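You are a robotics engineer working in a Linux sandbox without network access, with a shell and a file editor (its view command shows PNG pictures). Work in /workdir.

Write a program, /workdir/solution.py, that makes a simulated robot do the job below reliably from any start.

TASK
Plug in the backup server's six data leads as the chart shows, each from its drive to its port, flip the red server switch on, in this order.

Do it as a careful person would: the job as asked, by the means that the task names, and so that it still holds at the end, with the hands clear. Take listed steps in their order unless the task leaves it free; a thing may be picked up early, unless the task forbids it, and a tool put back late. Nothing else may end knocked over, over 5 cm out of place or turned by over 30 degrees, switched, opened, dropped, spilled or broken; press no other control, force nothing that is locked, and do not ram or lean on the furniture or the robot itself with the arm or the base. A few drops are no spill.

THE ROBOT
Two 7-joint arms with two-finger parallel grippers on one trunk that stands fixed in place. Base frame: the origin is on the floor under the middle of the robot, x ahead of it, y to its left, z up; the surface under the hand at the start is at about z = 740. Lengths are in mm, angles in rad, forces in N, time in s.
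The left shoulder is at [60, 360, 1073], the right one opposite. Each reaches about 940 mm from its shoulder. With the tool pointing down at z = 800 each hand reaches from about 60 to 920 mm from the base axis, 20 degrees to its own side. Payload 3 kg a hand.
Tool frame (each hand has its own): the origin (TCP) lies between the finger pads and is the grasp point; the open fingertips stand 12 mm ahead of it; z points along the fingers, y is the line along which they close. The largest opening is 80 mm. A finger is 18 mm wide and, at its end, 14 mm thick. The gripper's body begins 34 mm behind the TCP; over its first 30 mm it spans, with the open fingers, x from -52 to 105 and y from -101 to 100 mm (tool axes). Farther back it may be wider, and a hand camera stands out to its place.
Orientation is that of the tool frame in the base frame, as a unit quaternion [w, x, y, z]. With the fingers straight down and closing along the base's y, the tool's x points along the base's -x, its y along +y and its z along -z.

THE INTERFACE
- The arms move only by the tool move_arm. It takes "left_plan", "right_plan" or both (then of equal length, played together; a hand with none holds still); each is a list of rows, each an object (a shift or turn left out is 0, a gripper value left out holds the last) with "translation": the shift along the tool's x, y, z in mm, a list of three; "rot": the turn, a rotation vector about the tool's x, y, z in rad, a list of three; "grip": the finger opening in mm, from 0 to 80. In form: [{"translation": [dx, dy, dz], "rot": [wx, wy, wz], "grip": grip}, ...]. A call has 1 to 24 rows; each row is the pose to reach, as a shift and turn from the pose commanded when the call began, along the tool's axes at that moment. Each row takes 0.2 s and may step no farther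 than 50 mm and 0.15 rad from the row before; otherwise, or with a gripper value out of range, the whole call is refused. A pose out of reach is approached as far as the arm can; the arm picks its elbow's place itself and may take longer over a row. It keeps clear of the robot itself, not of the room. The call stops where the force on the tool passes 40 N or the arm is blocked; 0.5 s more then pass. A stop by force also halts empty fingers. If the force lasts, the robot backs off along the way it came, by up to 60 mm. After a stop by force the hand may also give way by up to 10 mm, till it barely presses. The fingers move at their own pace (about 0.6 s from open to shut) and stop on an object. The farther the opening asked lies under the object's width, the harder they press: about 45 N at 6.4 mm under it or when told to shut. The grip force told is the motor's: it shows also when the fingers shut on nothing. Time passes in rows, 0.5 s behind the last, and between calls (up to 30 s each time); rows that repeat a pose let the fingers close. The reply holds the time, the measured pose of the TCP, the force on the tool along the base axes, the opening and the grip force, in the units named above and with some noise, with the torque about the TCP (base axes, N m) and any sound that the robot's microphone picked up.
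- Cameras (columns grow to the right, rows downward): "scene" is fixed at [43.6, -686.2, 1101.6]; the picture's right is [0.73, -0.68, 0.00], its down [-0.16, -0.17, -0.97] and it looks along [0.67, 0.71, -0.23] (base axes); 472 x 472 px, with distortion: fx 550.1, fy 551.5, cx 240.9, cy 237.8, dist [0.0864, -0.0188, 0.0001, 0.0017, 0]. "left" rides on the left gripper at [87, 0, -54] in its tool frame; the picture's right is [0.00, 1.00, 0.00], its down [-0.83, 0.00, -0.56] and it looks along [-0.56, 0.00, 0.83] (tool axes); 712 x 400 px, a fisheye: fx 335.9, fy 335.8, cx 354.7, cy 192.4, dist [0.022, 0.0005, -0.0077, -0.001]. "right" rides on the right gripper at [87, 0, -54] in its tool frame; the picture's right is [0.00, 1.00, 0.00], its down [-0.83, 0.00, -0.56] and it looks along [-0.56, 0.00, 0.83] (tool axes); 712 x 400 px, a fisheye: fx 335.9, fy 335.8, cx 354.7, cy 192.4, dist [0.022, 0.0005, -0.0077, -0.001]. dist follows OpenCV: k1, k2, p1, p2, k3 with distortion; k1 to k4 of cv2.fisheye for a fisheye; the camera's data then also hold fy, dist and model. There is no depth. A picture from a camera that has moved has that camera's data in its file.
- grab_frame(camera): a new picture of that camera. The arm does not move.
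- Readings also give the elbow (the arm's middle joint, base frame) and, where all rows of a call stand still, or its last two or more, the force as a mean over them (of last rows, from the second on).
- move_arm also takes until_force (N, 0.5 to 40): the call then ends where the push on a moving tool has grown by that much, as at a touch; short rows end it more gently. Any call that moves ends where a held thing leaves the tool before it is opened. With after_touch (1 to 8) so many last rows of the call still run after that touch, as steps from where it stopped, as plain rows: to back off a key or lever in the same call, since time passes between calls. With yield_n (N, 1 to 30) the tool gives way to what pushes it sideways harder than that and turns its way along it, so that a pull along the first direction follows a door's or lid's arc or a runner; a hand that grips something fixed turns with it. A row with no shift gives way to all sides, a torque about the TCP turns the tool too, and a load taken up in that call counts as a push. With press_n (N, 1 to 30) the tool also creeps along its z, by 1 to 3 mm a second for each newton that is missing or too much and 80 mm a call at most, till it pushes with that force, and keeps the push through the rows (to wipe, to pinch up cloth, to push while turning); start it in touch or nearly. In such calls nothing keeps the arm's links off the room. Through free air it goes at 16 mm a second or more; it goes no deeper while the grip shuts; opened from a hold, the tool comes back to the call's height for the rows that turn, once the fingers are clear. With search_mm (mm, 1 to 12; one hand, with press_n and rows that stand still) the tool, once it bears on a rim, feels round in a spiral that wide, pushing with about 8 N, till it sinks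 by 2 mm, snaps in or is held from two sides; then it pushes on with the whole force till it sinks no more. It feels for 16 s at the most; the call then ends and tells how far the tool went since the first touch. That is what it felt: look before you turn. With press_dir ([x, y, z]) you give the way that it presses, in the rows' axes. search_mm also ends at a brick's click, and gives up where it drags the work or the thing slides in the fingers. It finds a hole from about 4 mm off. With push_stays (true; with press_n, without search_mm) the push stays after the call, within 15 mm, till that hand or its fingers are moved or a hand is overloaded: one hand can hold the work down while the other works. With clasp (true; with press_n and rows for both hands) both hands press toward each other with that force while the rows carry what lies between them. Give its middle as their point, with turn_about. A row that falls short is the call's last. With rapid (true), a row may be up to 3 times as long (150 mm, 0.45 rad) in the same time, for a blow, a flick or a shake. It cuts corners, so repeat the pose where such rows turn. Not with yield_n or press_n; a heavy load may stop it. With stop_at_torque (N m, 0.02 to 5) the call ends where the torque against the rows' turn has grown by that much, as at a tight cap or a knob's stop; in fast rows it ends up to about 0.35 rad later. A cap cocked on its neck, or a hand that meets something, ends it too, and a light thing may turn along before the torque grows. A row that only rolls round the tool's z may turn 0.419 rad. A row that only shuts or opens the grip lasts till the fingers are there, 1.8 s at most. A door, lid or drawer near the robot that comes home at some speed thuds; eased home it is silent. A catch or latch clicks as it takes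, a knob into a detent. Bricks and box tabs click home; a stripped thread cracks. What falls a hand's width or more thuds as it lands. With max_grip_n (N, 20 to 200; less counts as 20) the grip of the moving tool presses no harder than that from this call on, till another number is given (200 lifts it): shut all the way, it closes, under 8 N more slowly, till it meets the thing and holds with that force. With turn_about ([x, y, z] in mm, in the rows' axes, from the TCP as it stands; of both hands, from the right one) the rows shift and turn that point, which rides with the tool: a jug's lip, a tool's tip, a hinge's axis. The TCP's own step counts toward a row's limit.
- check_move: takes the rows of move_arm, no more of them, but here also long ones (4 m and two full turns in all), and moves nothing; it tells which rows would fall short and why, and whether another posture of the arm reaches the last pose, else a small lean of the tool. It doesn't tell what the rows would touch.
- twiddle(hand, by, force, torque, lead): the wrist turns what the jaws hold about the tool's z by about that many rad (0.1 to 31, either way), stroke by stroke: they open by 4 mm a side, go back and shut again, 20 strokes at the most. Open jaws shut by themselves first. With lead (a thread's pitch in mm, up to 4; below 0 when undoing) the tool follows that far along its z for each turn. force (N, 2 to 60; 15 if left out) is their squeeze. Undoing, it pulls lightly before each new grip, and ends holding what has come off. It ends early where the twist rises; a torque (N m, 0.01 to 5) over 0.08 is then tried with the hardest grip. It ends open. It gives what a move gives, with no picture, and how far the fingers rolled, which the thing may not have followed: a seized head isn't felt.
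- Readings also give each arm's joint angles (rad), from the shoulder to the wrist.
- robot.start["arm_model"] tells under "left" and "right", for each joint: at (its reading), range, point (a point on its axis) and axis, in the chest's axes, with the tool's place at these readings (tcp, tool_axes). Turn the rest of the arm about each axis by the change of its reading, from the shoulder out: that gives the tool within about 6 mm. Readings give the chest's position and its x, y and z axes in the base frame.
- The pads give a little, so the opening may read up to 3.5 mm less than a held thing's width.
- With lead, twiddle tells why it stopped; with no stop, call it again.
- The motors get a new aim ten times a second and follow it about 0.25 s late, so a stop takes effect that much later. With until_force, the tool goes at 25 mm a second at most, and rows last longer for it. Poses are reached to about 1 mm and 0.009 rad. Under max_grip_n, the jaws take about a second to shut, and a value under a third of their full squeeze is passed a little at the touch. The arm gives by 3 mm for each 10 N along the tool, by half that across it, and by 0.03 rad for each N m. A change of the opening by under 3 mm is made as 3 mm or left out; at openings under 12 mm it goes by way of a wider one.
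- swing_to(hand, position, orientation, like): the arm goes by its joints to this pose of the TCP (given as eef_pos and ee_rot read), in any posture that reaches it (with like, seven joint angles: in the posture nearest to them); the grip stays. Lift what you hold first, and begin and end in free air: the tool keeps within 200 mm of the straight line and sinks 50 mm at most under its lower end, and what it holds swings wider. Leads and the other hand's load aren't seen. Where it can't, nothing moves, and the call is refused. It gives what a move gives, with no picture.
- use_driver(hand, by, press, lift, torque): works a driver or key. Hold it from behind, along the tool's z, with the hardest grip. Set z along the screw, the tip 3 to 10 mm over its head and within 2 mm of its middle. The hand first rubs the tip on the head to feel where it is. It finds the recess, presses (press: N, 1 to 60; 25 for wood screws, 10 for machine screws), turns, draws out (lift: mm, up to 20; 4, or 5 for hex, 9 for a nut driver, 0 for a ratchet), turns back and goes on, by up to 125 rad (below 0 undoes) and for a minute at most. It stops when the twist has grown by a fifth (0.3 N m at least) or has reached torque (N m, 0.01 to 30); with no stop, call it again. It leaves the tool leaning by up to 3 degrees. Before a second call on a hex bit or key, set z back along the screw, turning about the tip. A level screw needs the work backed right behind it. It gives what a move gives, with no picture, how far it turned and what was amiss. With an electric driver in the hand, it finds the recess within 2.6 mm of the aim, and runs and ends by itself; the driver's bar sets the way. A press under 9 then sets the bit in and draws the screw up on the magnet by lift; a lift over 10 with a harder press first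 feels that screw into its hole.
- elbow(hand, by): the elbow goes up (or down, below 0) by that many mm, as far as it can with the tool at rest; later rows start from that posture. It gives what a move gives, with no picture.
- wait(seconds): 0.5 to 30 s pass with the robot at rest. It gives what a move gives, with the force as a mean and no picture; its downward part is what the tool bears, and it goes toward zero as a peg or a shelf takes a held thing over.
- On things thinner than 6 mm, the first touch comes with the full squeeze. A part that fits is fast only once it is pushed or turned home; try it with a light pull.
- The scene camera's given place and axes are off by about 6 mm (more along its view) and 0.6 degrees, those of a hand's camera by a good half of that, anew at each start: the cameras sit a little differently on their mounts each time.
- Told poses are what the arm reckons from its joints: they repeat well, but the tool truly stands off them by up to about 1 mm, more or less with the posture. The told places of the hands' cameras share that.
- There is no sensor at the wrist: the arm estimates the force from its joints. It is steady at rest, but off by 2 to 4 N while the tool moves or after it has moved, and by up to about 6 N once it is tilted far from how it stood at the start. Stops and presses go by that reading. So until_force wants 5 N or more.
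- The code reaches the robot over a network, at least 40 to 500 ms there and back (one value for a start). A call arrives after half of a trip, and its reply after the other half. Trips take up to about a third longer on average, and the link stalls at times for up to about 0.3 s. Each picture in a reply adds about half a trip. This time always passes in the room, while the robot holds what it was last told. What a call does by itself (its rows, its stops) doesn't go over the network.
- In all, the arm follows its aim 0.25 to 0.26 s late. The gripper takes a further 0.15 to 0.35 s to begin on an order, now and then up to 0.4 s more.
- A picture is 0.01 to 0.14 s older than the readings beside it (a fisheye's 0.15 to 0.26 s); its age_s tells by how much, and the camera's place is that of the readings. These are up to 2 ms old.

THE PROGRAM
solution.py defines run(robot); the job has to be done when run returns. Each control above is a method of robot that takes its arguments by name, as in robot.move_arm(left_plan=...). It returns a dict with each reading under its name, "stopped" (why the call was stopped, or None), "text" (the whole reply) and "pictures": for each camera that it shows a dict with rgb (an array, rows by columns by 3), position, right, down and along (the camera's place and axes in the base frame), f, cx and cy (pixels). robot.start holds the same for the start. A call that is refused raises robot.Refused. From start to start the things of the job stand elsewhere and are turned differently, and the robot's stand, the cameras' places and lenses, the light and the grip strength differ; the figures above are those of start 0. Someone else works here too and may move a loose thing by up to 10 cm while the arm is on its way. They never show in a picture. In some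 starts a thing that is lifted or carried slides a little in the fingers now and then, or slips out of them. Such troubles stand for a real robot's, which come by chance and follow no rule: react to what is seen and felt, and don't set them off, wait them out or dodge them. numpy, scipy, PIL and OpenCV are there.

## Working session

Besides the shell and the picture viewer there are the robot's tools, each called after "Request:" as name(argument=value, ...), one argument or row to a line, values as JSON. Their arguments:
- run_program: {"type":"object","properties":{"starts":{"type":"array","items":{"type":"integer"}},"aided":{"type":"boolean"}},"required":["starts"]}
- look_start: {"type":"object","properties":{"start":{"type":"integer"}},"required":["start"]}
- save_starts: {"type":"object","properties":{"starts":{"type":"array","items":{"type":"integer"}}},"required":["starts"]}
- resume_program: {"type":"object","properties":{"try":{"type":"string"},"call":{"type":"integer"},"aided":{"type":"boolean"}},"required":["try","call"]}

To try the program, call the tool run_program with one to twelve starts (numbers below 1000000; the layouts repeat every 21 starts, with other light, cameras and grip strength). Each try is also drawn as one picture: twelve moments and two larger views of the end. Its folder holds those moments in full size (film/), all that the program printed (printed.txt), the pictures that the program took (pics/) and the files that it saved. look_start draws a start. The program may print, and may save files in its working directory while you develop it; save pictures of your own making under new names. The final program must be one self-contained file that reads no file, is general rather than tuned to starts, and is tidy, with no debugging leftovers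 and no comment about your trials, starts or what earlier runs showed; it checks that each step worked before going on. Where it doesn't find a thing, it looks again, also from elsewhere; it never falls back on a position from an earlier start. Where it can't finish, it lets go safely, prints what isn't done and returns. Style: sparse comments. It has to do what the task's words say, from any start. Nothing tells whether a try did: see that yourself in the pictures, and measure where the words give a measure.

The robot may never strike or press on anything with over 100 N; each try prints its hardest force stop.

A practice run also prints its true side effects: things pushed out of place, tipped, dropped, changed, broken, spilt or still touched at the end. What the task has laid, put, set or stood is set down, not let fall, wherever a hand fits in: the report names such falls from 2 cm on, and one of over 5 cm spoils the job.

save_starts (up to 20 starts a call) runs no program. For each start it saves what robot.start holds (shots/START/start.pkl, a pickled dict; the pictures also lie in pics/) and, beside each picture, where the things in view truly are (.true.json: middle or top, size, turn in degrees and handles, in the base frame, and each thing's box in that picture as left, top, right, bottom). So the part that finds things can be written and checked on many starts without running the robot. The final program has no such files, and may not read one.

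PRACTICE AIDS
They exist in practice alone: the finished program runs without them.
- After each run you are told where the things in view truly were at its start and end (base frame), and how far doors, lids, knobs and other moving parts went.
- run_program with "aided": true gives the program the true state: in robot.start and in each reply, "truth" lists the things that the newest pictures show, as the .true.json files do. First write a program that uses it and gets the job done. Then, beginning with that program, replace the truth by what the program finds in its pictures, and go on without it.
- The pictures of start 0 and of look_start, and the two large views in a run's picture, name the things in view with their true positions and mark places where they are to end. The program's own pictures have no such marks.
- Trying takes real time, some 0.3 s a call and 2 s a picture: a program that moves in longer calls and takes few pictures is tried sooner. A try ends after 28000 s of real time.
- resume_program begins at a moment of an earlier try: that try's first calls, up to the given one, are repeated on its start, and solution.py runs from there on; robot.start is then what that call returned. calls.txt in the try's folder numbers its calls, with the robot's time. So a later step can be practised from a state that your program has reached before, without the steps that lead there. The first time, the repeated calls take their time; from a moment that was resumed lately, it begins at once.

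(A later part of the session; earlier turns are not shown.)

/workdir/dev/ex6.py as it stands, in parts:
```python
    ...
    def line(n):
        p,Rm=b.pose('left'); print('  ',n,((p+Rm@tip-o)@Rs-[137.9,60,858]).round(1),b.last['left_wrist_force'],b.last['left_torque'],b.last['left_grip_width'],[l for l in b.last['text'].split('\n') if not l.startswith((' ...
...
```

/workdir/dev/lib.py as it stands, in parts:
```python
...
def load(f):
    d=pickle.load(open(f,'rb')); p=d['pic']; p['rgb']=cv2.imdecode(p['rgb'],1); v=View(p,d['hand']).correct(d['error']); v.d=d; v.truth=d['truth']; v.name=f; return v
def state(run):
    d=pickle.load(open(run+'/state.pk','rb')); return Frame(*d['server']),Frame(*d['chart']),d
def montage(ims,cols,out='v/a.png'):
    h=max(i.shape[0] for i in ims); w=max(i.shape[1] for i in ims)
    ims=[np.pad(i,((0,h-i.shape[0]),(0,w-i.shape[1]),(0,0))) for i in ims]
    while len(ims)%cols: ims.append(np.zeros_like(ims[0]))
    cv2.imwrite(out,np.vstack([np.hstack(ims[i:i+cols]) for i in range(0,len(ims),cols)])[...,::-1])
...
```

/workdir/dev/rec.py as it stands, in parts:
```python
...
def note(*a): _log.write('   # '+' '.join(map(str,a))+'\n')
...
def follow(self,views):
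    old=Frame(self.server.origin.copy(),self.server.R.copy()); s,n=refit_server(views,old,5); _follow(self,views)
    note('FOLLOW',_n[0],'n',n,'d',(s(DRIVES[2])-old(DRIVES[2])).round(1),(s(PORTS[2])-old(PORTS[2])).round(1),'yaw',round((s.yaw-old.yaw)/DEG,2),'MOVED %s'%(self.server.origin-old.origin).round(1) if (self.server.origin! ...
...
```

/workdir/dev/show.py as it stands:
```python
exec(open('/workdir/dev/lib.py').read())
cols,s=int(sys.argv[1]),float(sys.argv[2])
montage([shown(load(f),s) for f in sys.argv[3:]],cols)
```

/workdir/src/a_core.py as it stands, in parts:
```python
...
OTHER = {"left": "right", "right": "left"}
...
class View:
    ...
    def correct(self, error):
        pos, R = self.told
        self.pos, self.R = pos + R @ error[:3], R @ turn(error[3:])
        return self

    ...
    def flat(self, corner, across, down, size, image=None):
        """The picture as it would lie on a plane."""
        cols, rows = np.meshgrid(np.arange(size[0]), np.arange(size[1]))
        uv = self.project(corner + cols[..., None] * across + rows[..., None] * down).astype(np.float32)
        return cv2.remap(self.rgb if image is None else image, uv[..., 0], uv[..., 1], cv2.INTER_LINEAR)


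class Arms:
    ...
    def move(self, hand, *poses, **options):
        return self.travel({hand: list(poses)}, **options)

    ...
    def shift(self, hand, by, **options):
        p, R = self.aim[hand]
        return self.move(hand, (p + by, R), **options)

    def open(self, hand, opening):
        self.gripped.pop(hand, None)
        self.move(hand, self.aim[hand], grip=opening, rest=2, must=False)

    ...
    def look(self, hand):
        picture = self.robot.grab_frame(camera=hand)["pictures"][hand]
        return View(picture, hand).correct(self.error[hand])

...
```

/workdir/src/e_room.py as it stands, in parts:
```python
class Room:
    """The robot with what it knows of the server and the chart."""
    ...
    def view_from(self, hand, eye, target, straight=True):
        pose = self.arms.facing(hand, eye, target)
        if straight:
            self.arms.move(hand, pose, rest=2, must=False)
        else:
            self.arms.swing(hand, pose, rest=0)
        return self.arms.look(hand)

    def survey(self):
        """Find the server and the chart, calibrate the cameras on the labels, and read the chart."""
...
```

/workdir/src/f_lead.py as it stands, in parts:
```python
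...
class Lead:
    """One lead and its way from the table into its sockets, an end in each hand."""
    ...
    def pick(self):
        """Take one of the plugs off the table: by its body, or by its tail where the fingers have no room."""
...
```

View /workdir/v/a.png

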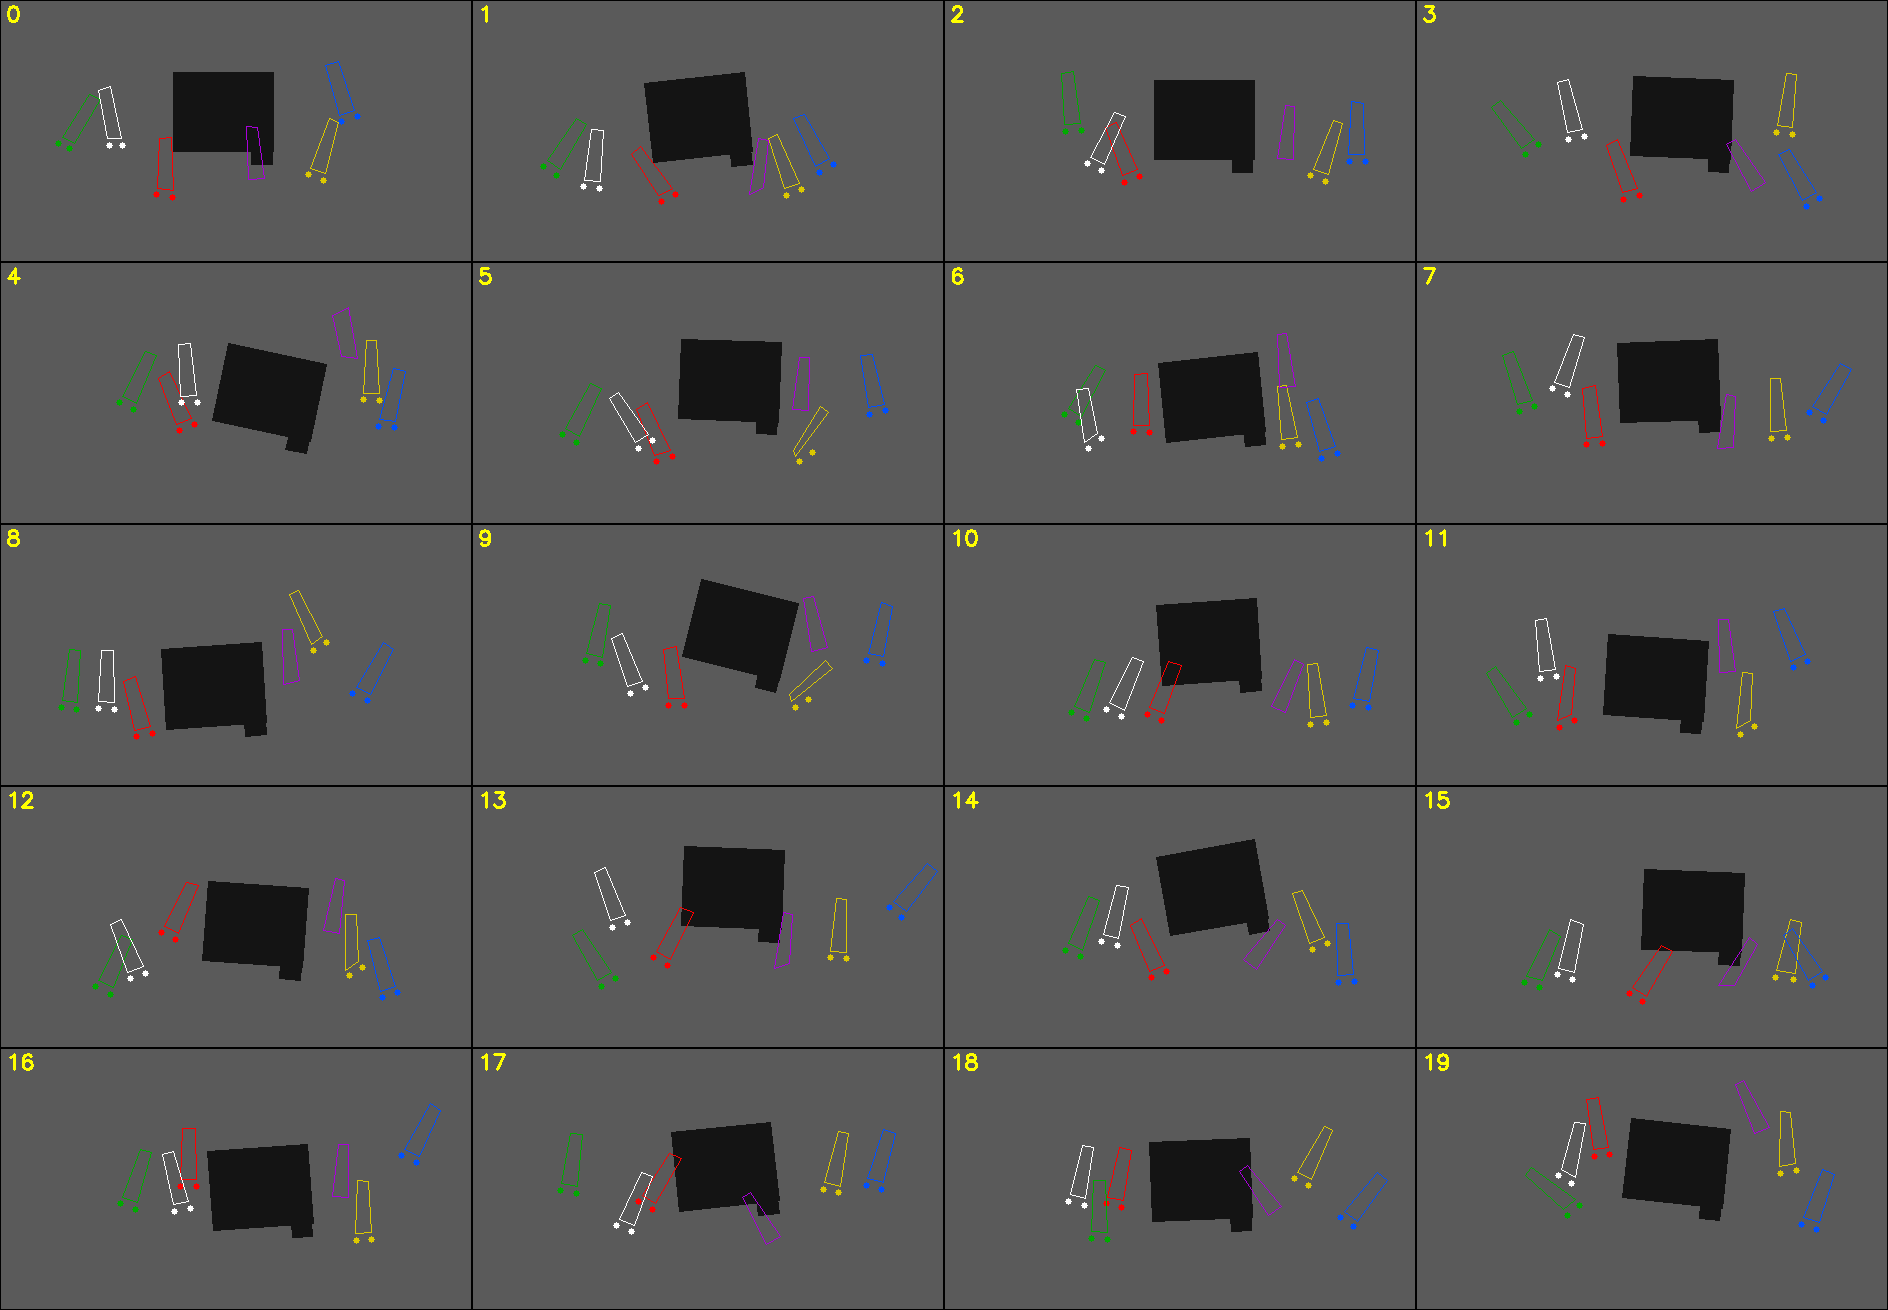

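```bash
cd /workdir; for r in 026_start10 027_start10 028_start15 025_start0 028_start14; do echo == $r; grep -nE "(rpick|rhoist|ppick|phoist) move|FOLLOW.*MOVED" runs/$r/log.txt | cut -c1-120 | head -24; done; ls runs | tr '\n' ' '
```

```text
== 026_start10
197: 309.6 rpick move l p[ 463   99 1000] hd-21 ln0 w25.3 F[0 0 0] el[  95  325 1396] q[ 0.3 -0.1  0.3  2.4  0.   0.9  0
198: 312.1 rpick move l p[463  98 835] hd-21 ln0 w25.3 F[1 1 2] el[ 206  293 1357] q[ 0.3  0.3  0.3  2.5 -0.2  0.4  0.3]
200: 314.3 rpick move l p[464  99 777] hd-21 ln0 w25.3 F[1 0 2] el[ 247  275 1327] q[ 0.4  0.4  0.2  2.4 -0.2  0.3  0.4]
201: 315.9 rpick move l p[463  99 755] hd-21 ln0 w25.3 F[0 0 3] el[ 261  267 1313] q[ 0.4  0.5  0.1  2.4 -0.3  0.3  0.4]
202: 317.5 rpick move l p[463  99 755] hd-21 ln0 w16.1 F[0 0 3] el[ 261  267 1313] q[ 0.4  0.5  0.1  2.4 -0.3  0.3  0.4]
203: 322.1 rhoist move l p[ 400  200 1285] hd-90 ln0 w16.1 F[1 0 1] el[ -24  394 1387] q[ 0.4 -0.5  0.   2.   0.   1.6 -
204: 324.0 rhoist move l p[ 400   67 1285] hd-90 ln0 w16.1 F[-1  1  1] el[  30  357 1398] q[ 0.5 -0.3  0.2  1.9  0.1  1.
1885:2352.6 ppick move r p[ 449 -309 1000] hd-23 ln0 w25.3 F[1 0 2] el[  19 -348 1397] q[-0.  -0.4  0.1  2.7  0.1  0.9  
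1886:2354.4 ppick move r p[ 449 -309  835] hd-23 ln0 w25.3 F[ 1 -2  1] el[ 166 -351 1382] q[-0.   0.1  0.2  2.7 -0.   0.
1888:2356.3 ppick move r p[ 448 -309  777] hd-23 ln0 w25.3 F[0 0 2] el[ 228 -351 1353] q[ 0.   0.3  0.1  2.7 -0.2  0.1  
1889:2357.9 ppick move r p[ 448 -309  755] hd-23 ln0 w25.3 F[ 2 -2  2] el[ 250 -347 1338] q[ 0.1  0.4  0.   2.7 -0.2  0.
1890:2359.5 ppick move r p[ 448 -309  755] hd-23 ln0 w16.1 F[ 2 -2  2] el[ 250 -347 1338] q[ 0.1  0.4  0.   2.7 -0.2  0.
1891:2364.0 phoist move r p[ 400 -326 1286] hd90 ln0 w16.1 F[ 0 -1 -1] el[ -53 -421 1373] q[ 0.4 -0.7 -0.2  2.1 -0.1  1.
1892:2367.1 phoist move r p[ 400  -67 1285] hd90 ln0 w16.1 F[ 1 -2  0] el[  33 -360 1398] q[ 0.5 -0.3  0.2  1.9  0.1  1.
2644:3266.9 rpick move r p[ 528 -293 1000] hd-96 ln0 w25.1 F[ 0 -2  1] el[  99 -343 1397] q[-0.1 -0.1  0.3  2.4  0.   0.
2645:3268.6 rpick move r p[ 528 -292  835] hd-95 ln0 w25.1 F[ 0 -1  1] el[ 216 -358 1360] q[-0.1  0.2  0.2  2.5 -0.1  0.
2647:3270.5 rpick move r p[ 526 -293  777] hd-98 ln0 w25.1 F[1 0 2] el[ 259 -343 1331] q[ 0.1  0.4  0.1  2.5 -0.1  0.3  
2648:3272.2 rpick move r p[ 526 -293  755] hd-98 ln0 w25.1 F[ 2 -1  2] el[ 275 -335 1318] q[ 0.1  0.5  0.   2.4 -0.1  0.
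2649:3273.7 rpick move r p[ 526 -293  755] hd-98 ln0 w16.1 F[ 2 -1  2] el[ 275 -335 1318] q[ 0.1  0.5  0.   2.4 -0.1  0.
2650:3277.1 rhoist move r p[ 411 -319 1031] hd-12 ln0 w16.1 F[ 3 -1 -1] el[ -36 -400 1383] q[ 0.3 -0.6 -0.2  2.7 -0.1  1
2651:3280.2 rhoist move r p[ 400 -326 1285] hd90 ln0 w16.1 F[ 2 -4 -3] el[ -30 -486 1361] q[ 0.7 -0.7 -0.4  2.1 -0.3  1.
2652:3283.4 rhoist move r p[ 400  -67 1286] hd90 ln0 w16.1 F[-1 -2 -1] el[  53 -383 1399] q[ 0.9 -0.3 -0.1  1.9 -0.   1.
4114:5085.7 ppick move l p[ 508  271 1000] hd-66 ln0 w25.1 F[1 1 2] el[  85  356 1399] q[ 0.2 -0.2 -0.   2.5 -0.   0.8 -
4115:5087.4 ppick move l p[507 271 836] hd-66 ln0 w25.1 F[1 0 2] el[ 202  331 1366] q[ 0.2  0.2 -0.   2.5  0.   0.4 -1. 
== 027_start10
521: 721.2 rpick move l p[ 464   98 1040] hd-21 ln0 w25.3 F[0 1 2] el[  85  342 1398] q[ 0.6 -0.2  0.   2.3  0.   1.   0
522: 723.1 rpick move l p[463  98 834] hd-21 ln0 w25.3 F[-1 -1  3] el[ 196  276 1358] q[ 0.5  0.3  0.   2.5 -0.   0.4  0
524: 725.2 rpick move l p[463 100 777] hd-21 ln0 w25.3 F[0 1 2] el[ 233  253 1329] q[ 0.5  0.4  0.   2.4 -0.   0.3  0.2]
525: 726.8 rpick move l p[463 100 755] hd-21 ln0 w25.3 F[-1  1  4] el[ 247  245 1315] q[ 0.5  0.5  0.   2.4 -0.   0.2  0
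526: 728.4 rpick move l p[463 100 755] hd-21 ln0 w16.1 F[-1  1  4] el[ 247  245 1315] q[ 0.5  0.5  0.   2.4 -0.   0.2  0
527: 733.1 rhoist move l p[ 400  200 1286] hd-90 ln0 w16.1 F[0 0 0] el[  -7  427 1386] q[ 0.7 -0.5 -0.1  2.  -0.1  1.6 -
528: 735.0 rhoist move l p[ 399   67 1286] hd-90 ln0 w16.1 F[0 0 2] el[  46  376 1399] q[ 0.7 -0.3 -0.   1.9 -0.   1.6 -
634:   # FOLLOW 173 n 159 d [ 0.9 -5.6  0.7] [0.6 1.6 0.7] yaw -2.98 MOVED [ -5.4 -10.4   0. ]
810:1116.6 ppick move r p[ 449 -309 1040] hd-23 ln0 w25.3 F[ 4 -2  0] el[   1 -366 1394] q[ 0.1 -0.4  0.   2.6  0.   1. 
811:1118.5 ppick move r p[ 448 -309  835] hd-23 ln0 w25.3 F[ 1 -1 -1] el[ 166 -347 1382] q[ 0.1  0.1  0.   2.7 -0.   0.3
813:1120.5 ppick move r p[ 449 -309  776] hd-23 ln0 w25.3 F[ 1 -2  3] el[ 228 -339 1352] q[ 0.1  0.3  0.   2.7 -0.   0.1
814:1122.2 ppick move r p[ 448 -308  755] hd-23 ln0 w25.3 F[3 0 2] el[ 249 -336 1338] q[ 0.1  0.4  0.   2.7 -0.   0.1  0
815:1123.7 ppick move r p[ 448 -309  755] hd-23 ln0 w16.1 F[3 0 3] el[ 249 -336 1338] q[ 0.1  0.4  0.   2.7 -0.   0.1  0
816:1128.1 phoist move r p[ 400 -336 1285] hd90 ln0 w16.1 F[ 1 -1 -1] el[ -48 -447 1369] q[ 0.5 -0.7 -0.3  2.1 -0.2  1.7
818:1132.5 phoist move r p[ 401  -67 1285] hd90 ln0 w16.1 F[-1 -3  0] el[  30 -356 1398] q[ 0.5 -0.3  0.2  1.9  0.1  1.6
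== 028_start15
359: 580.8 rpick move l p[ 412   69 1040] hd-33 ln0 w25.1 F[3 0 2] el[  65  353 1399] q[ 0.7 -0.2  0.   2.4  0.   1.   0
360: 582.8 rpick move l p[413  69 835] hd-33 ln0 w25.1 F[2 2 1] el[ 175  270 1365] q[ 0.6  0.2  0.   2.5 -0.   0.4  0.1]
362: 585.3 rpick move l p[412  69 777] hd-34 ln0 w25.1 F[1 0 1] el[ 213  240 1335] q[ 0.6  0.4  0.   2.5 -0.   0.3  0.1]
363: 587.1 rpick move l p[412  68 755] hd-34 ln0 w25.1 F[0 0 1] el[ 226  229 1322] q[ 0.7  0.4  0.   2.5 -0.1  0.2  0.1]
364: 588.7 rpick move l p[412  68 755] hd-34 ln0 w15.9 F[ 0 -1  1] el[ 226  229 1322] q[ 0.7  0.4  0.   2.5 -0.1  0.2  0
365: 593.4 rhoist move l p[ 400  200 1286] hd-90 ln0 w15.9 F[0 1 0] el[  -5  430 1385] q[ 0.7 -0.5 -0.2  2.  -0.1  1.6 -
366: 595.4 rhoist move l p[ 401   67 1285] hd-90 ln0 w15.9 F[0 0 0] el[  46  375 1399] q[ 0.7 -0.3 -0.   1.9 -0.   1.6 -
607: 976.6 ppick move r p[ 416 -248 1039] hd0 ln0 w25.4 F[0 0 0] el[ -17 -382 1390] q[ 0.3 -0.5  0.   2.7  0.   1.   0.3
608: 978.7 ppick move r p[ 416 -248  835] hd0 ln0 w25.4 F[0 0 0] el[ 151 -332 1386] q[ 0.3  0.   0.   2.8 -0.   0.3  0.3
610: 981.0 ppick move r p[ 416 -247  777] hd0 ln0 w25.4 F[0 1 0] el[ 215 -314 1357] q[ 0.3  0.3  0.   2.8 -0.   0.1  0.3
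611: 982.8 ppick move r p[ 415 -247  754] hd0 ln0 w25.4 F[0 0 1] el[ 238 -306 1342] q[ 0.3  0.4  0.   2.7 -0.   0.   0.3
612: 984.4 ppick move r p[ 415 -247  754] hd0 ln0 w15.9 F[0 0 1] el[ 238 -306 1342] q[ 0.3  0.3  0.   2.7 -0.   0.   0.3
613: 989.2 phoist move r p[ 400 -358 1285] hd90 ln0 w15.9 F[ 0  0 -1] el[ -51 -448 1368] q[ 0.5 -0.7 -0.3  2.1 -0.2  1.7
614: 992.9 phoist move r p[ 400  -66 1285] hd90 ln0 w15.9 F[ 0  0 -2] el[  40 -368 1399] q[ 0.6 -0.3  0.1  1.9  0.   1.6
== 025_start0
== 028_start14
389: 658.9 rpick move l p[ 477   40 1040] hd23 ln0 w25.2 F[-1  2  0] el[ 117  316 1391] q[ 0.6 -0.   0.   2.2 -0.   1.  
390: 661.1 rpick move l p[477  40 835] hd23 ln0 w25.2 F[1 1 0] el[ 207  249 1343] q[ 0.6  0.3  0.   2.3 -0.   0.5  1.1] 
392: 663.9 rpick move l p[476  41 777] hd21 ln0 w25.2 F[1 1 1] el[ 238  227 1313] q[ 0.6  0.5  0.   2.3 -0.   0.4  1. ] 
393: 665.8 rpick move l p[476  41 755] hd21 ln0 w25.2 F[0 0 1] el[ 248  219 1299] q[ 0.6  0.6  0.   2.3 -0.   0.3  1. ] 
394: 667.6 rpick move l p[476  41 755] hd20 ln0 w16.1 F[1 0 1] el[ 249  219 1299] q[ 0.6  0.6  0.   2.3 -0.   0.3  1. ] 
395: 670.5 rhoist move l p[ 405  164 1003] hd-24 ln0 w16.1 F[ 1 -1  0] el[  30  381 1398] q[ 0.5 -0.4 -0.   2.6 -0.   0.
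396: 673.3 rhoist move l p[ 400  200 1285] hd-90 ln0 w16.1 F[ 1  2 -2] el[   2  441 1384] q[ 0.8 -0.6 -0.2  2.  -0.1  1.
398: 676.5 rhoist move l p[ 400   66 1285] hd-90 ln0 w16.1 F[ 0  3 -2] el[  51  380 1399] q[ 0.8 -0.3 -0.1  1.9 -0.   1.
612:1048.7 ppick move r p[ 468 -216 1040] hd-37 ln0 w25.2 F[1 0 1] el[  43 -364 1399] q[ 0.3 -0.3  0.   2.5  0.   1.   1
613:1050.9 ppick move r p[ 468 -217  835] hd-37 ln0 w25.2 F[0 1 1] el[ 184 -318 1372] q[ 0.3  0.2  0.   2.6 -0.   0.4  1
615:1053.7 ppick move r p[ 468 -216  778] hd-37 ln0 w25.2 F[-1  0  1] el[ 235 -301 1343] q[ 0.3  0.3  0.   2.6 -0.   0.2
616:1055.5 ppick move r p[ 468 -216  755] hd-37 ln0 w25.2 F[-1  0  0] el[ 253 -295 1328] q[ 0.3  0.4  0.   2.6 -0.   0.2
617:1057.3 ppick move r p[ 468 -216  755] hd-37 ln0 w16.1 F[ 0  0 -1] el[ 253 -295 1328] q[ 0.3  0.4  0.   2.6 -0.   0.2
618:1060.3 phoist move r p[ 405 -311 1003] hd14 ln0 w16.1 F[0 2 0] el[ -25 -400 1386] q[ 0.3 -0.5 -0.2  2.8 -0.1  0.9 -0
619:1063.0 phoist move r p[ 400 -343 1286] hd90 ln0 w16.1 F[0 1 0] el[ -41 -469 1364] q[ 0.6 -0.7 -0.4  2.1 -0.2  1.7 -1
621:1067.8 phoist move r p[ 400  -67 1285] hd90 ln0 w16.1 F[-1 -1  0] el[  40 -368 1399] q[ 0.6 -0.3  0.1  1.9  0.   1.6
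003_start0 004_start0 005_start0 006_start0 007_start17 008_start17 009_start17 010_start17 011_start17 012_start0 012_start17 012_start2 012_start3 013_start17 014_start17 016_start17 017_start1 017_start10 017_start12 017_start13 017_start5 017_start9 018_start1 018_start12 018_start5 018_start9 019_start1 020_start12 020_start5 021_start0 021_start17 022_start17 023_start0 023_start17 024_start0 024_start17 024_start8 025_start0 026_start1 026_start10 026_start12 026_start2 026_start6 026_start9 027_start1 027_start10 027_start12 027_start2 027_start5 027_start9 028_start12 028_start13 028_start14 028_start15 028_start5 028_start9 
```

```bash
cd /workdir; R=runs/028_start13; python3 - <<'E'
exec(open('/workdir/dev/lib.py').read())
R='runs/028_start13/'
ims=[cv2.imread(R+'film/'+f)[...,::-1] for f in ('04_390s.png','05_600s.png','06_825s.png','07_1018s.png')]
print(ims[0].shape)
montage(ims,2)
E
```

```text
(400, 640, 3)
```

View /workdir/v/a.png

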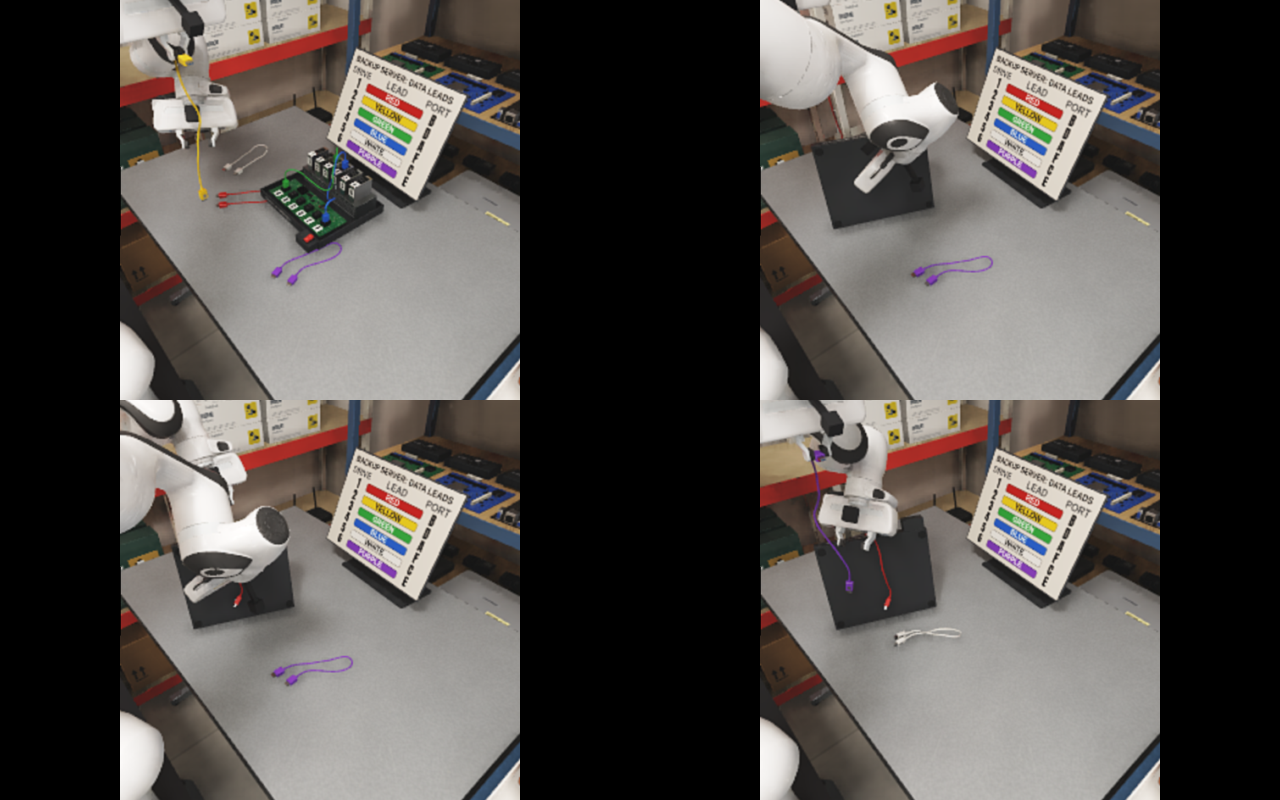

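```bash
cd /workdir; cat dev/full.py dev/build.sh; cat > dev/x1.py <<'E'
def run(robot):
    room=Room(robot); rows=room.survey(); arms=room.arms
    lead=Lead(room,*[r for r in rows if r[0]=='red'][0]); LAST[0]=lead; COL[0]='red'
    lead.pick(); hand=list(arms.gripped)[0]; other=OTHER[hand]
    TAG[0]='pull'
    room.view_from(other,*room.server((-200,20,900),(-50,140,745)))
    p,R=arms.aim[hand]
    arms.move(hand,(p+12*Z,R),rest=3)
    for k in range(12):
        ok=arms.shift(hand,20*R[:,0],step=5,rest=2,until_force=9,must=False)
        if k%2 or not ok: arms.look(other)
        if not ok: break
    note('stop')
    room.follow([arms.look(other)])
E
dev/build.sh dev/x1.py
```

```text
_run=run
def run(robot):
    try: _run(robot)
    except Exception: print(_tb.format_exc()[-900:])
#!/bin/bash
cd /workdir; cat src/*.py dev/rec.py "$@" > solution.py; python3 -m py_compile solution.py
```

Request:
run_program(
  starts=[13,10],
  aided=true,
)

```text
start 13: the program ran to its end; ended at 72 s after 58 calls; force stops 0; side effects: nas red lead a is still touched; picture: runs/029_start13/film.png
truly, at the start (base frame, mm): red data lead middle [602.0, 91.0, 743.0]; red plug middle [519.0, 163.0, 746.0], turned -119.0 degrees; red plug middle [496.0, 121.0, 746.0], turned -119.0 degrees; yellow data lead middle [623.0, -396.0, 743.0]; yellow plug middle [518.0, -366.0, 746.0], turned -93.0 degrees; yellow plug middle [515.0, -414.0, 746.0], turned -93.0 degrees; green data lead middle [537.0, 353.0, 743.0]; green plug middle [433.0, 321.0, 746.0], turned -60.0 degrees; green plug middle [456.0, 279.0, 746.0], turned -60.0 degrees; blue data lead middle [739.0, -629.0, 743.0]; blue plug middle [670.0, -543.0, 746.0], turned -128.0 degrees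; blue plug middle [640.0, -581.0, 746.0], turned -128.0 degrees; white data lead middle [718.0, 298.0, 743.0]; white plug middle [609.0, 287.0, 746.0], turned -72.0 degrees; white plug middle [624.0, 242.0, 746.0], turned -72.0 degrees; purple data lead middle [578.0, -228.0, 743.0]
truly, at the end (base frame, mm): red data lead middle [528.0, 141.0, 749.0]; red plug middle [362.0, 248.0, 759.0], turned -119.0 degrees; red plug middle [588.0, 37.0, 747.0], turned -76.0 degrees; yellow data lead middle [623.0, -396.0, 743.0]; yellow plug middle [518.0, -366.0, 746.0], turned -93.0 degrees; yellow plug middle [515.0, -414.0, 746.0], turned -93.0 degrees; green data lead middle [537.0, 353.0, 743.0]; green plug middle [433.0, 321.0, 746.0], turned -60.0 degrees; green plug middle [456.0, 279.0, 746.0], turned -60.0 degrees; blue data lead middle [739.0, -629.0, 743.0]; blue plug middle [670.0, -543.0, 746.0], turned -128.0 degrees; blue plug middle [640.0, -581.0, 746.0], turned -128.0 degrees; white data lead middle [718.0, 298.0, 743.0]; white plug middle [609.0, 287.0, 746.0], turned -72.0 degrees; white plug middle [624.0, 242.0, 746.0], turned -72.0 degrees; purple data lead middle [578.0, -228.0, 743.0]

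start 10: the program ran to its end; ended at 75 s after 60 calls; force stops 0; side effects: nas red lead a is still touched; picture: runs/029_start10/film.png
truly, at the start (base frame, mm): red data lead middle [553.0, 37.0, 743.0]; red plug middle [463.0, 99.0, 746.0], turned -110.0 degrees; red plug middle [445.0, 55.0, 746.0], turned -113.0 degrees; yellow data lead middle [542.0, -405.0, 743.0]; yellow plug middle [433.0, -392.0, 746.0], turned -84.0 degrees; yellow plug middle [438.0, -440.0, 746.0], turned -84.0 degrees; green data lead middle [558.0, 262.0, 743.0]; green plug middle [469.0, 326.0, 746.0], turned -113.0 degrees; green plug middle [450.0, 281.0, 746.0], turned -113.0 degrees; blue data lead middle [591.0, -560.0, 743.0]; blue plug middle [490.0, -518.0, 746.0], turned -100.0 degrees; blue plug middle [482.0, -565.0, 746.0], turned -100.0 degrees; white data lead middle [563.0, 152.0, 743.0]; white plug middle [478.0, 220.0, 746.0], turned -116.0 degrees; white plug middle [457.0, 177.0, 746.0], turned -116.0 degrees; purple data lead middle [556.0, -328.0, 743.0]
truly, at the end (base frame, mm): red data lead middle [455.0, 97.0, 749.0]; red plug middle [272.0, 168.0, 759.0], turned -109.0 degrees; red plug middle [529.0, 9.0, 747.0], turned -72.0 degrees; yellow data lead middle [542.0, -405.0, 743.0]; yellow plug middle [433.0, -392.0, 746.0], turned -84.0 degrees; yellow plug middle [438.0, -440.0, 746.0], turned -84.0 degrees; green data lead middle [558.0, 262.0, 743.0]; green plug middle [469.0, 326.0, 746.0], turned -113.0 degrees; green plug middle [450.0, 281.0, 746.0], turned -113.0 degrees; blue data lead middle [591.0, -560.0, 743.0]; blue plug middle [490.0, -518.0, 746.0], turned -100.0 degrees; blue plug middle [482.0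, -565.0, 746.0], turned -100.0 degrees; white data lead middle [563.0, 152.0, 743.0]; white plug middle [478.0, 220.0, 746.0], turned -116.0 degrees; white plug middle [457.0, 177.0, 746.0], turned -116.0 degrees; purple data lead middle [556.0, -328.0, 743.0]
```

```bash
cd /workdir; for s in 13 10; do grep -E "pull|FOLLOW" runs/029_start$s/log.txt | cut -c1-70; done; python3 dev/show.py 2 1.0 $(ls runs/029_start13/*pull.pk | sed -n '1p;3p;$p') $(ls runs/029_start10/*pull.pk | sed -n '1p;3p;$p')
```

```text
  52.4 rpull move r p[548  16 875] hd36 ln17 w80.1 F[-2 -1  0] el[ 240
  53.8 rpull move l p[518 163 767] hd-29 ln0 w15.9 F[ 0 -1  0] el[ 262
  55.6 rpull move l p[502 172 767] hd-29 ln0 w15.9 F[ 0 -1  1] el[ 256
  57.3 rpull move l p[484 182 767] hd-29 ln0 w15.9 F[ 1 -1  0] el[ 249
  59.2 rpull move l p[466 191 767] hd-29 ln0 w15.9 F[ 2 -1  0] el[ 242
  60.9 rpull move l p[450 200 768] hd-29 ln0 w15.9 F[ 2 -1  0] el[ 236
  62.8 rpull move l p[432 211 767] hd-29 ln0 w15.9 F[ 3 -2  0] el[ 230
  64.5 rpull move l p[415 219 767] hd-29 ln0 w15.9 F[ 6 -3  1] el[ 224
  66.4 rpull move l p[398 229 767] hd-29 ln0 w15.9 F[ 6 -5  0] el[ 218
  68.1 rpull move l p[380 238 767] hd-29 ln0 w15.9 F[ 6 -6  0] el[ 213
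  70.0 rpull move l p[366 246 768] hd-29 ln1 w15.9 F[13 -9  0] el[ 208
  71.4 rpull move l p[361 248 768] hd-29 ln1 w15.9 F[ 9 -6  1] el[ 208
   # FOLLOW 22 n 256 d [ 0.6 -0.2 -0.4] [ 0.6  0.1 -0.4] yaw -0.09 
  51.9 rpull move r p[493 -14 876] hd43 ln17 w79.8 F[ 2 -3  3] el[ 209
  53.4 rpull move l p[462 101 761] hd-20 ln1 w16.1 F[  2   3 -13] el[ 
  55.3 rpull move l p[446 106 767] hd-20 ln0 w16.1 F[ 2 -2  0] el[ 232
  57.3 rpull move l p[427 113 767] hd-20 ln0 w16.1 F[ 2 -2  1] el[ 225
  59.3 rpull move l p[408 120 767] hd-20 ln0 w16.1 F[ 2 -2  2] el[ 218
  61.3 rpull move l p[389 126 767] hd-20 ln0 w16.1 F[ 2 -1  1] el[ 211
  63.4 rpull move l p[370 133 767] hd-20 ln0 w16.1 F[ 5 -2  2] el[ 203
  65.3 rpull move l p[352 140 767] hd-20 ln0 w16.1 F[ 4 -2  0] el[ 197
  67.4 rpull move l p[334 147 768] hd-20 ln0 w16.1 F[ 7 -2  1] el[ 190
  69.3 rpull move l p[316 154 768] hd-20 ln0 w16.1 F[ 9 -4  0] el[ 184
  71.4 rpull move l p[298 159 768] hd-20 ln1 w16.1 F[10 -2  0] el[ 178
  73.4 rpull move l p[280 166 768] hd-20 ln1 w16.1 F[12 -4  0] el[ 171
  75.1 rpull move l p[273 168 768] hd-19 ln1 w16.1 F[ 6 -2  2] el[ 170
   # FOLLOW 23 n 251 d [-0.   0.4 -0.2] [-0.   0.3 -0.2] yaw 0.01 
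```

View /workdir/v/a.png

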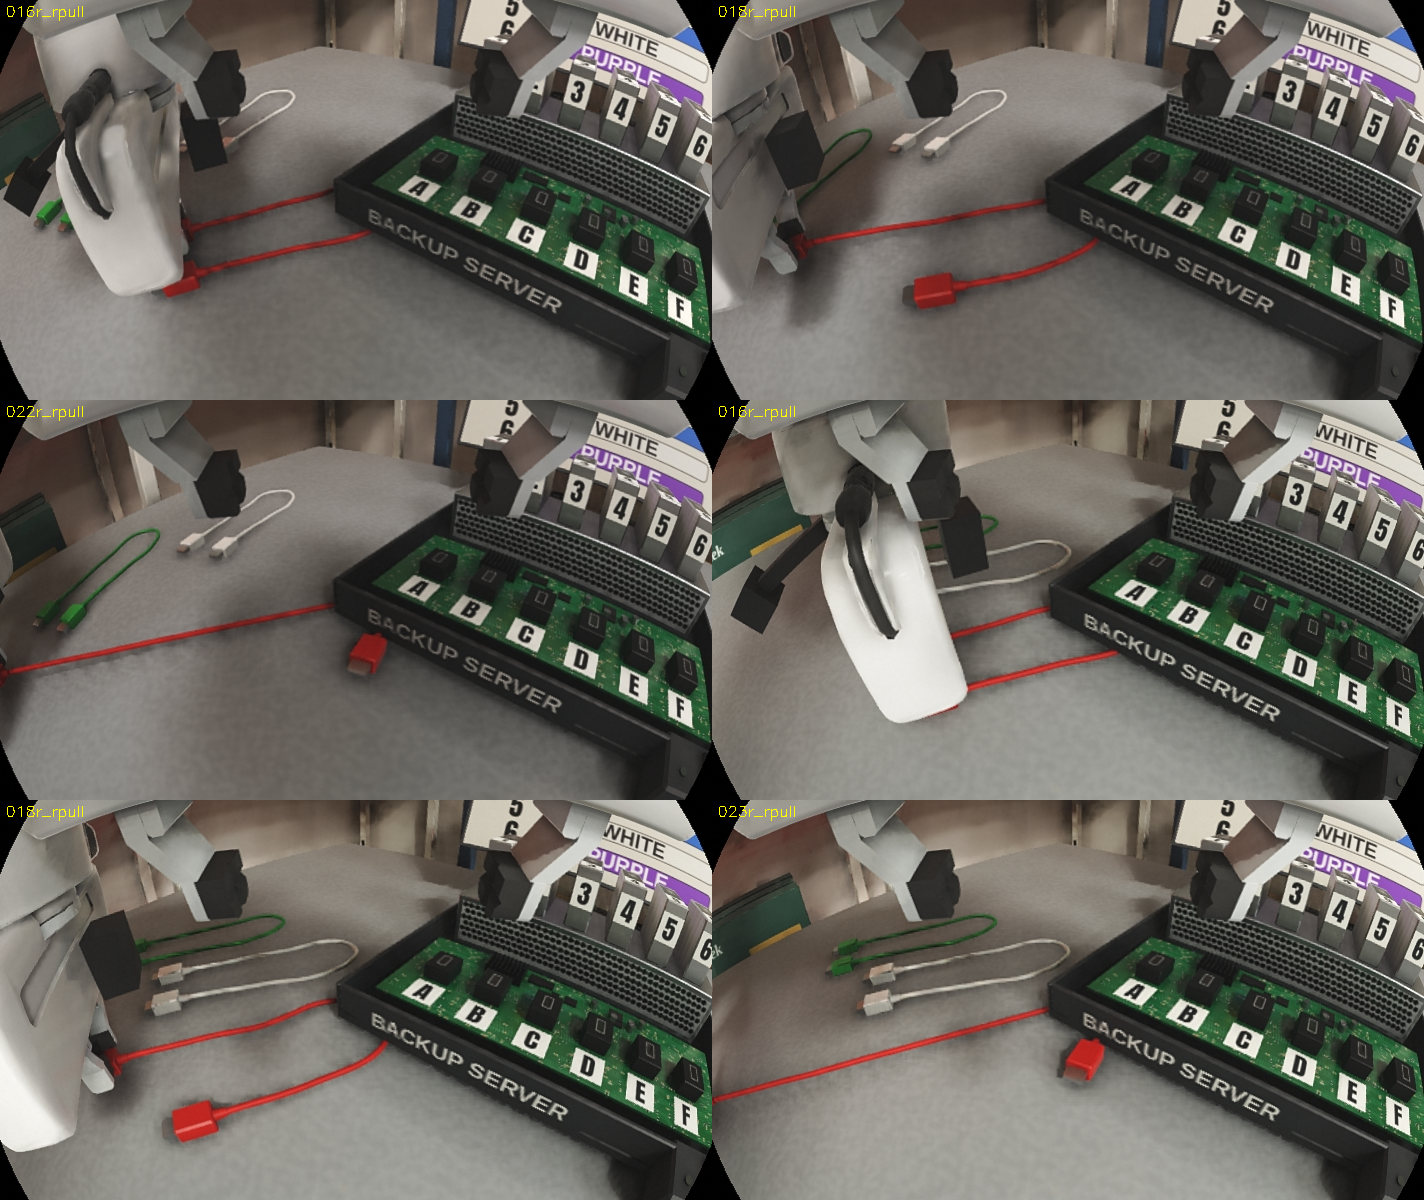

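```bash
cd /workdir; cat > dev/t19.py <<'E'
exec(open('/workdir/dev/lib.py').read())
R='runs/029_start13'; S,C,d=state(R)
ims=[]
for f in sorted(glob.glob(R+'/0*survey.pk'))[2:]:
    v=load(f); v.correct(d['error'][v.hand]); n=int(f.split('/')[-1][:3])
    if n in (3,4,6,8,9,11):
        o=1 if v.hand=='left' else -1
        im=v.flat(S((60,o*135+50,770)),-S.R[:,1]/4,-S.R[:,0]/4,(400,560))
        im=(255*(im/255.)**0.5).astype(np.uint8)
        for k in range(0,400,40): cv2.line(im,(k,0),(k,12),(255,255,0)); cv2.putText(im,str(o*135+50-k//4),(k-12,24),0,0.35,(255,255,0))
        for k in range(0,560,40): cv2.line(im,(0,k),(12,k),(255,255,0)); cv2.putText(im,str(60-k//4),(14,k+4),0,0.35,(255,255,0))
        for vv in (o*150,): cv2.line(im,((o*135+50-vv)*4,40),((o*135+50-vv)*4,120),(255,0,0))
        cv2.putText(im,f.split('/')[-1][:4],(300,540),0,0.6,(255,255,0)); ims.append(im)
montage(ims,3)
E
python3 dev/t19.py; grep -nE "^ *17[0-9][0-9]\.|TABLE" runs/028_start13/log.txt | awk -F: '$1>1290 && $1<1345' | cut -c1-230 | tail -22
```

```text
1322:   # TABLE 355 []
1323:1767.9 ysearch swin r p[ 470 -411 1070] hd-0 ln8 w50.1 F[-1  4  1] el[  38 -358 1399] q[-0.1 -0.3 -0.   2.4 -0.   1.2 -0.1] stops so far: 8, the hardest at 50 N
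1324:1769.9 ysearch swin l p[655 400 982] hd0 ln18 w24.9 F[ 0 -2  0] el[ 265  368 1327] q[-0.   0.4 -0.   1.7  0.   1.4 -0.1] stops so far: 8, the hardest at 50 N
1325:1770.7 ysearch move l p[655 400 982] hd0 ln18 w24.9 F[ 0 -2  0] el[ 264  368 1328] q[-0.   0.4 -0.   1.7  0.   1.4 -0.1] stops so far: 8, the hardest at 50 N
1326:   # TABLE 356 [(0.92, [598.0, 100.0], 'd[  0.8 -15.2 -17.1] yaw-86 tilt90/103'), (0.55, [601.0, 123.0], 'd[  4.5   8.5 -17.1] yaw-80 tilt90/103')]
1327:1773.5 ysearch swin l p[ 470  350 1070] hd-0 ln8 w24.9 F[0 0 0] el[  35  361 1399] q[ 0.  -0.3 -0.   2.4  0.   1.2  0. ] stops so far: 8, the hardest at 50 N
1328:1776.2 ysearch swin r p[ 655 -400  983] hd-0 ln19 w50.1 F[-2  2  2] el[ 264 -366 1328] q[-0.   0.4 -0.1  1.7  0.   1.4 -0.1] stops so far: 8, the hardest at 50 N
1329:1777.0 ysearch move r p[ 655 -400  983] hd-0 ln18 w50.1 F[-2  2  1] el[ 264 -366 1328] q[-0.   0.4 -0.1  1.7  0.   1.4 -0.1] stops so far: 8, the hardest at 50 N
1330:   # TABLE 357 []
1331:1780.5 ysearch swin r p[ 470 -410 1070] hd0 ln8 w50.1 F[1 3 1] el[  38 -359 1399] q[-0.1 -0.3 -0.   2.4 -0.   1.2 -0.1] stops so far: 8, the hardest at 50 N
1332:1782.5 ypick swin l p[ 389  542 1042] hd3 ln6 w24.9 F[ 0 -2  1] el[   9  323 1394] q[-0.5 -0.4  0.1  2.6 -0.1  1.1 -0.4] heard: crack | stops so far: 9, the hardest at 50 N | stopped (left hand): the force on the tool passed 
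1334:1784.6 yrise move l p[ 390  541 1070] hd3 ln5 w24.9 F[ 0 -2 -1] el[  -3  317 1391] q[-0.5 -0.5  0.1  2.6 -0.   1.1 -0.4] stops so far: 9, the hardest at 50 N
1335:1786.4 yrise swin l p[ 470  350 1070] hd0 ln8 w24.9 F[-1 -1  0] el[  35  360 1399] q[ 0.  -0.3  0.   2.4  0.   1.2  0. ] stops so far: 9, the hardest at 50 N
1336:1787.5 yrise move r p[ 470 -411 1070] hd-0 ln8 w50.1 F[0 4 1] el[  38 -359 1399] q[-0.1 -0.3 -0.   2.4 -0.   1.2 -0.1] stops so far: 9, the hardest at 50 N
1337:1788.3 yrise swin r p[ 470 -411 1070] hd0 ln8 w50.1 F[0 4 1] el[  38 -359 1399] q[-0.1 -0.3 -0.   2.4 -0.   1.2 -0.1] stops so far: 9, the hardest at 50 N
1338:1789.0 ypick swin l p[ 470  350 1070] hd0 ln8 w24.9 F[-1 -1  0] el[  35  360 1399] q[ 0.  -0.3  0.   2.4  0.   1.2  0. ] stops so far: 9, the hardest at 50 N
1339:1789.8 ypick swin r p[ 470 -411 1070] hd0 ln8 w50.1 F[0 4 1] el[  38 -359 1399] q[-0.1 -0.3 -0.   2.4 -0.   1.2 -0.1] stops so far: 9, the hardest at 50 N
1340:   # TABLE 358 [(0.83, [606.0, 107.0], 'd[  9.2  -9.  -16.9] yaw-87 tilt90/103'), (0.6, [381.0, 549.0], 'd[-216.3  434.4  -17. ] yaw28 tilt90/103'), (0.57, [460.0, 546.0], 'd[-137.3  431.1  -17. ] yaw-86 tilt90/103')]
1341:   # TABLE 359 []
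1342:1792.7 ysearch swin l p[375 350 982] hd0 ln18 w24.9 F[ 1 -1  1] el[  13  361 1396] q[ 0.  -0.4  0.   2.7  0.   1.2  0. ] stops so far: 9, the hardest at 50 N
1343:1793.4 ysearch move l p[375 350 982] hd0 ln18 w24.9 F[ 1 -1  0] el[  13  361 1396] q[ 0.  -0.4  0.   2.7  0.   1.2  0. ] stops so far: 9, the hardest at 50 N
1344:   # TABLE 360 [(0.54, [448.0, 544.0], 'd[-148.6  429.   -17. ] yaw77 tilt90/103'), (0.53, [374.0, 548.0], 'd[-223.7  432.9  -17. ] yaw46 tilt90/103'), (0.5, [423.0, 544.0], 'd[-173.1  429.   -16.9] yaw-11 tilt90/103')]
```

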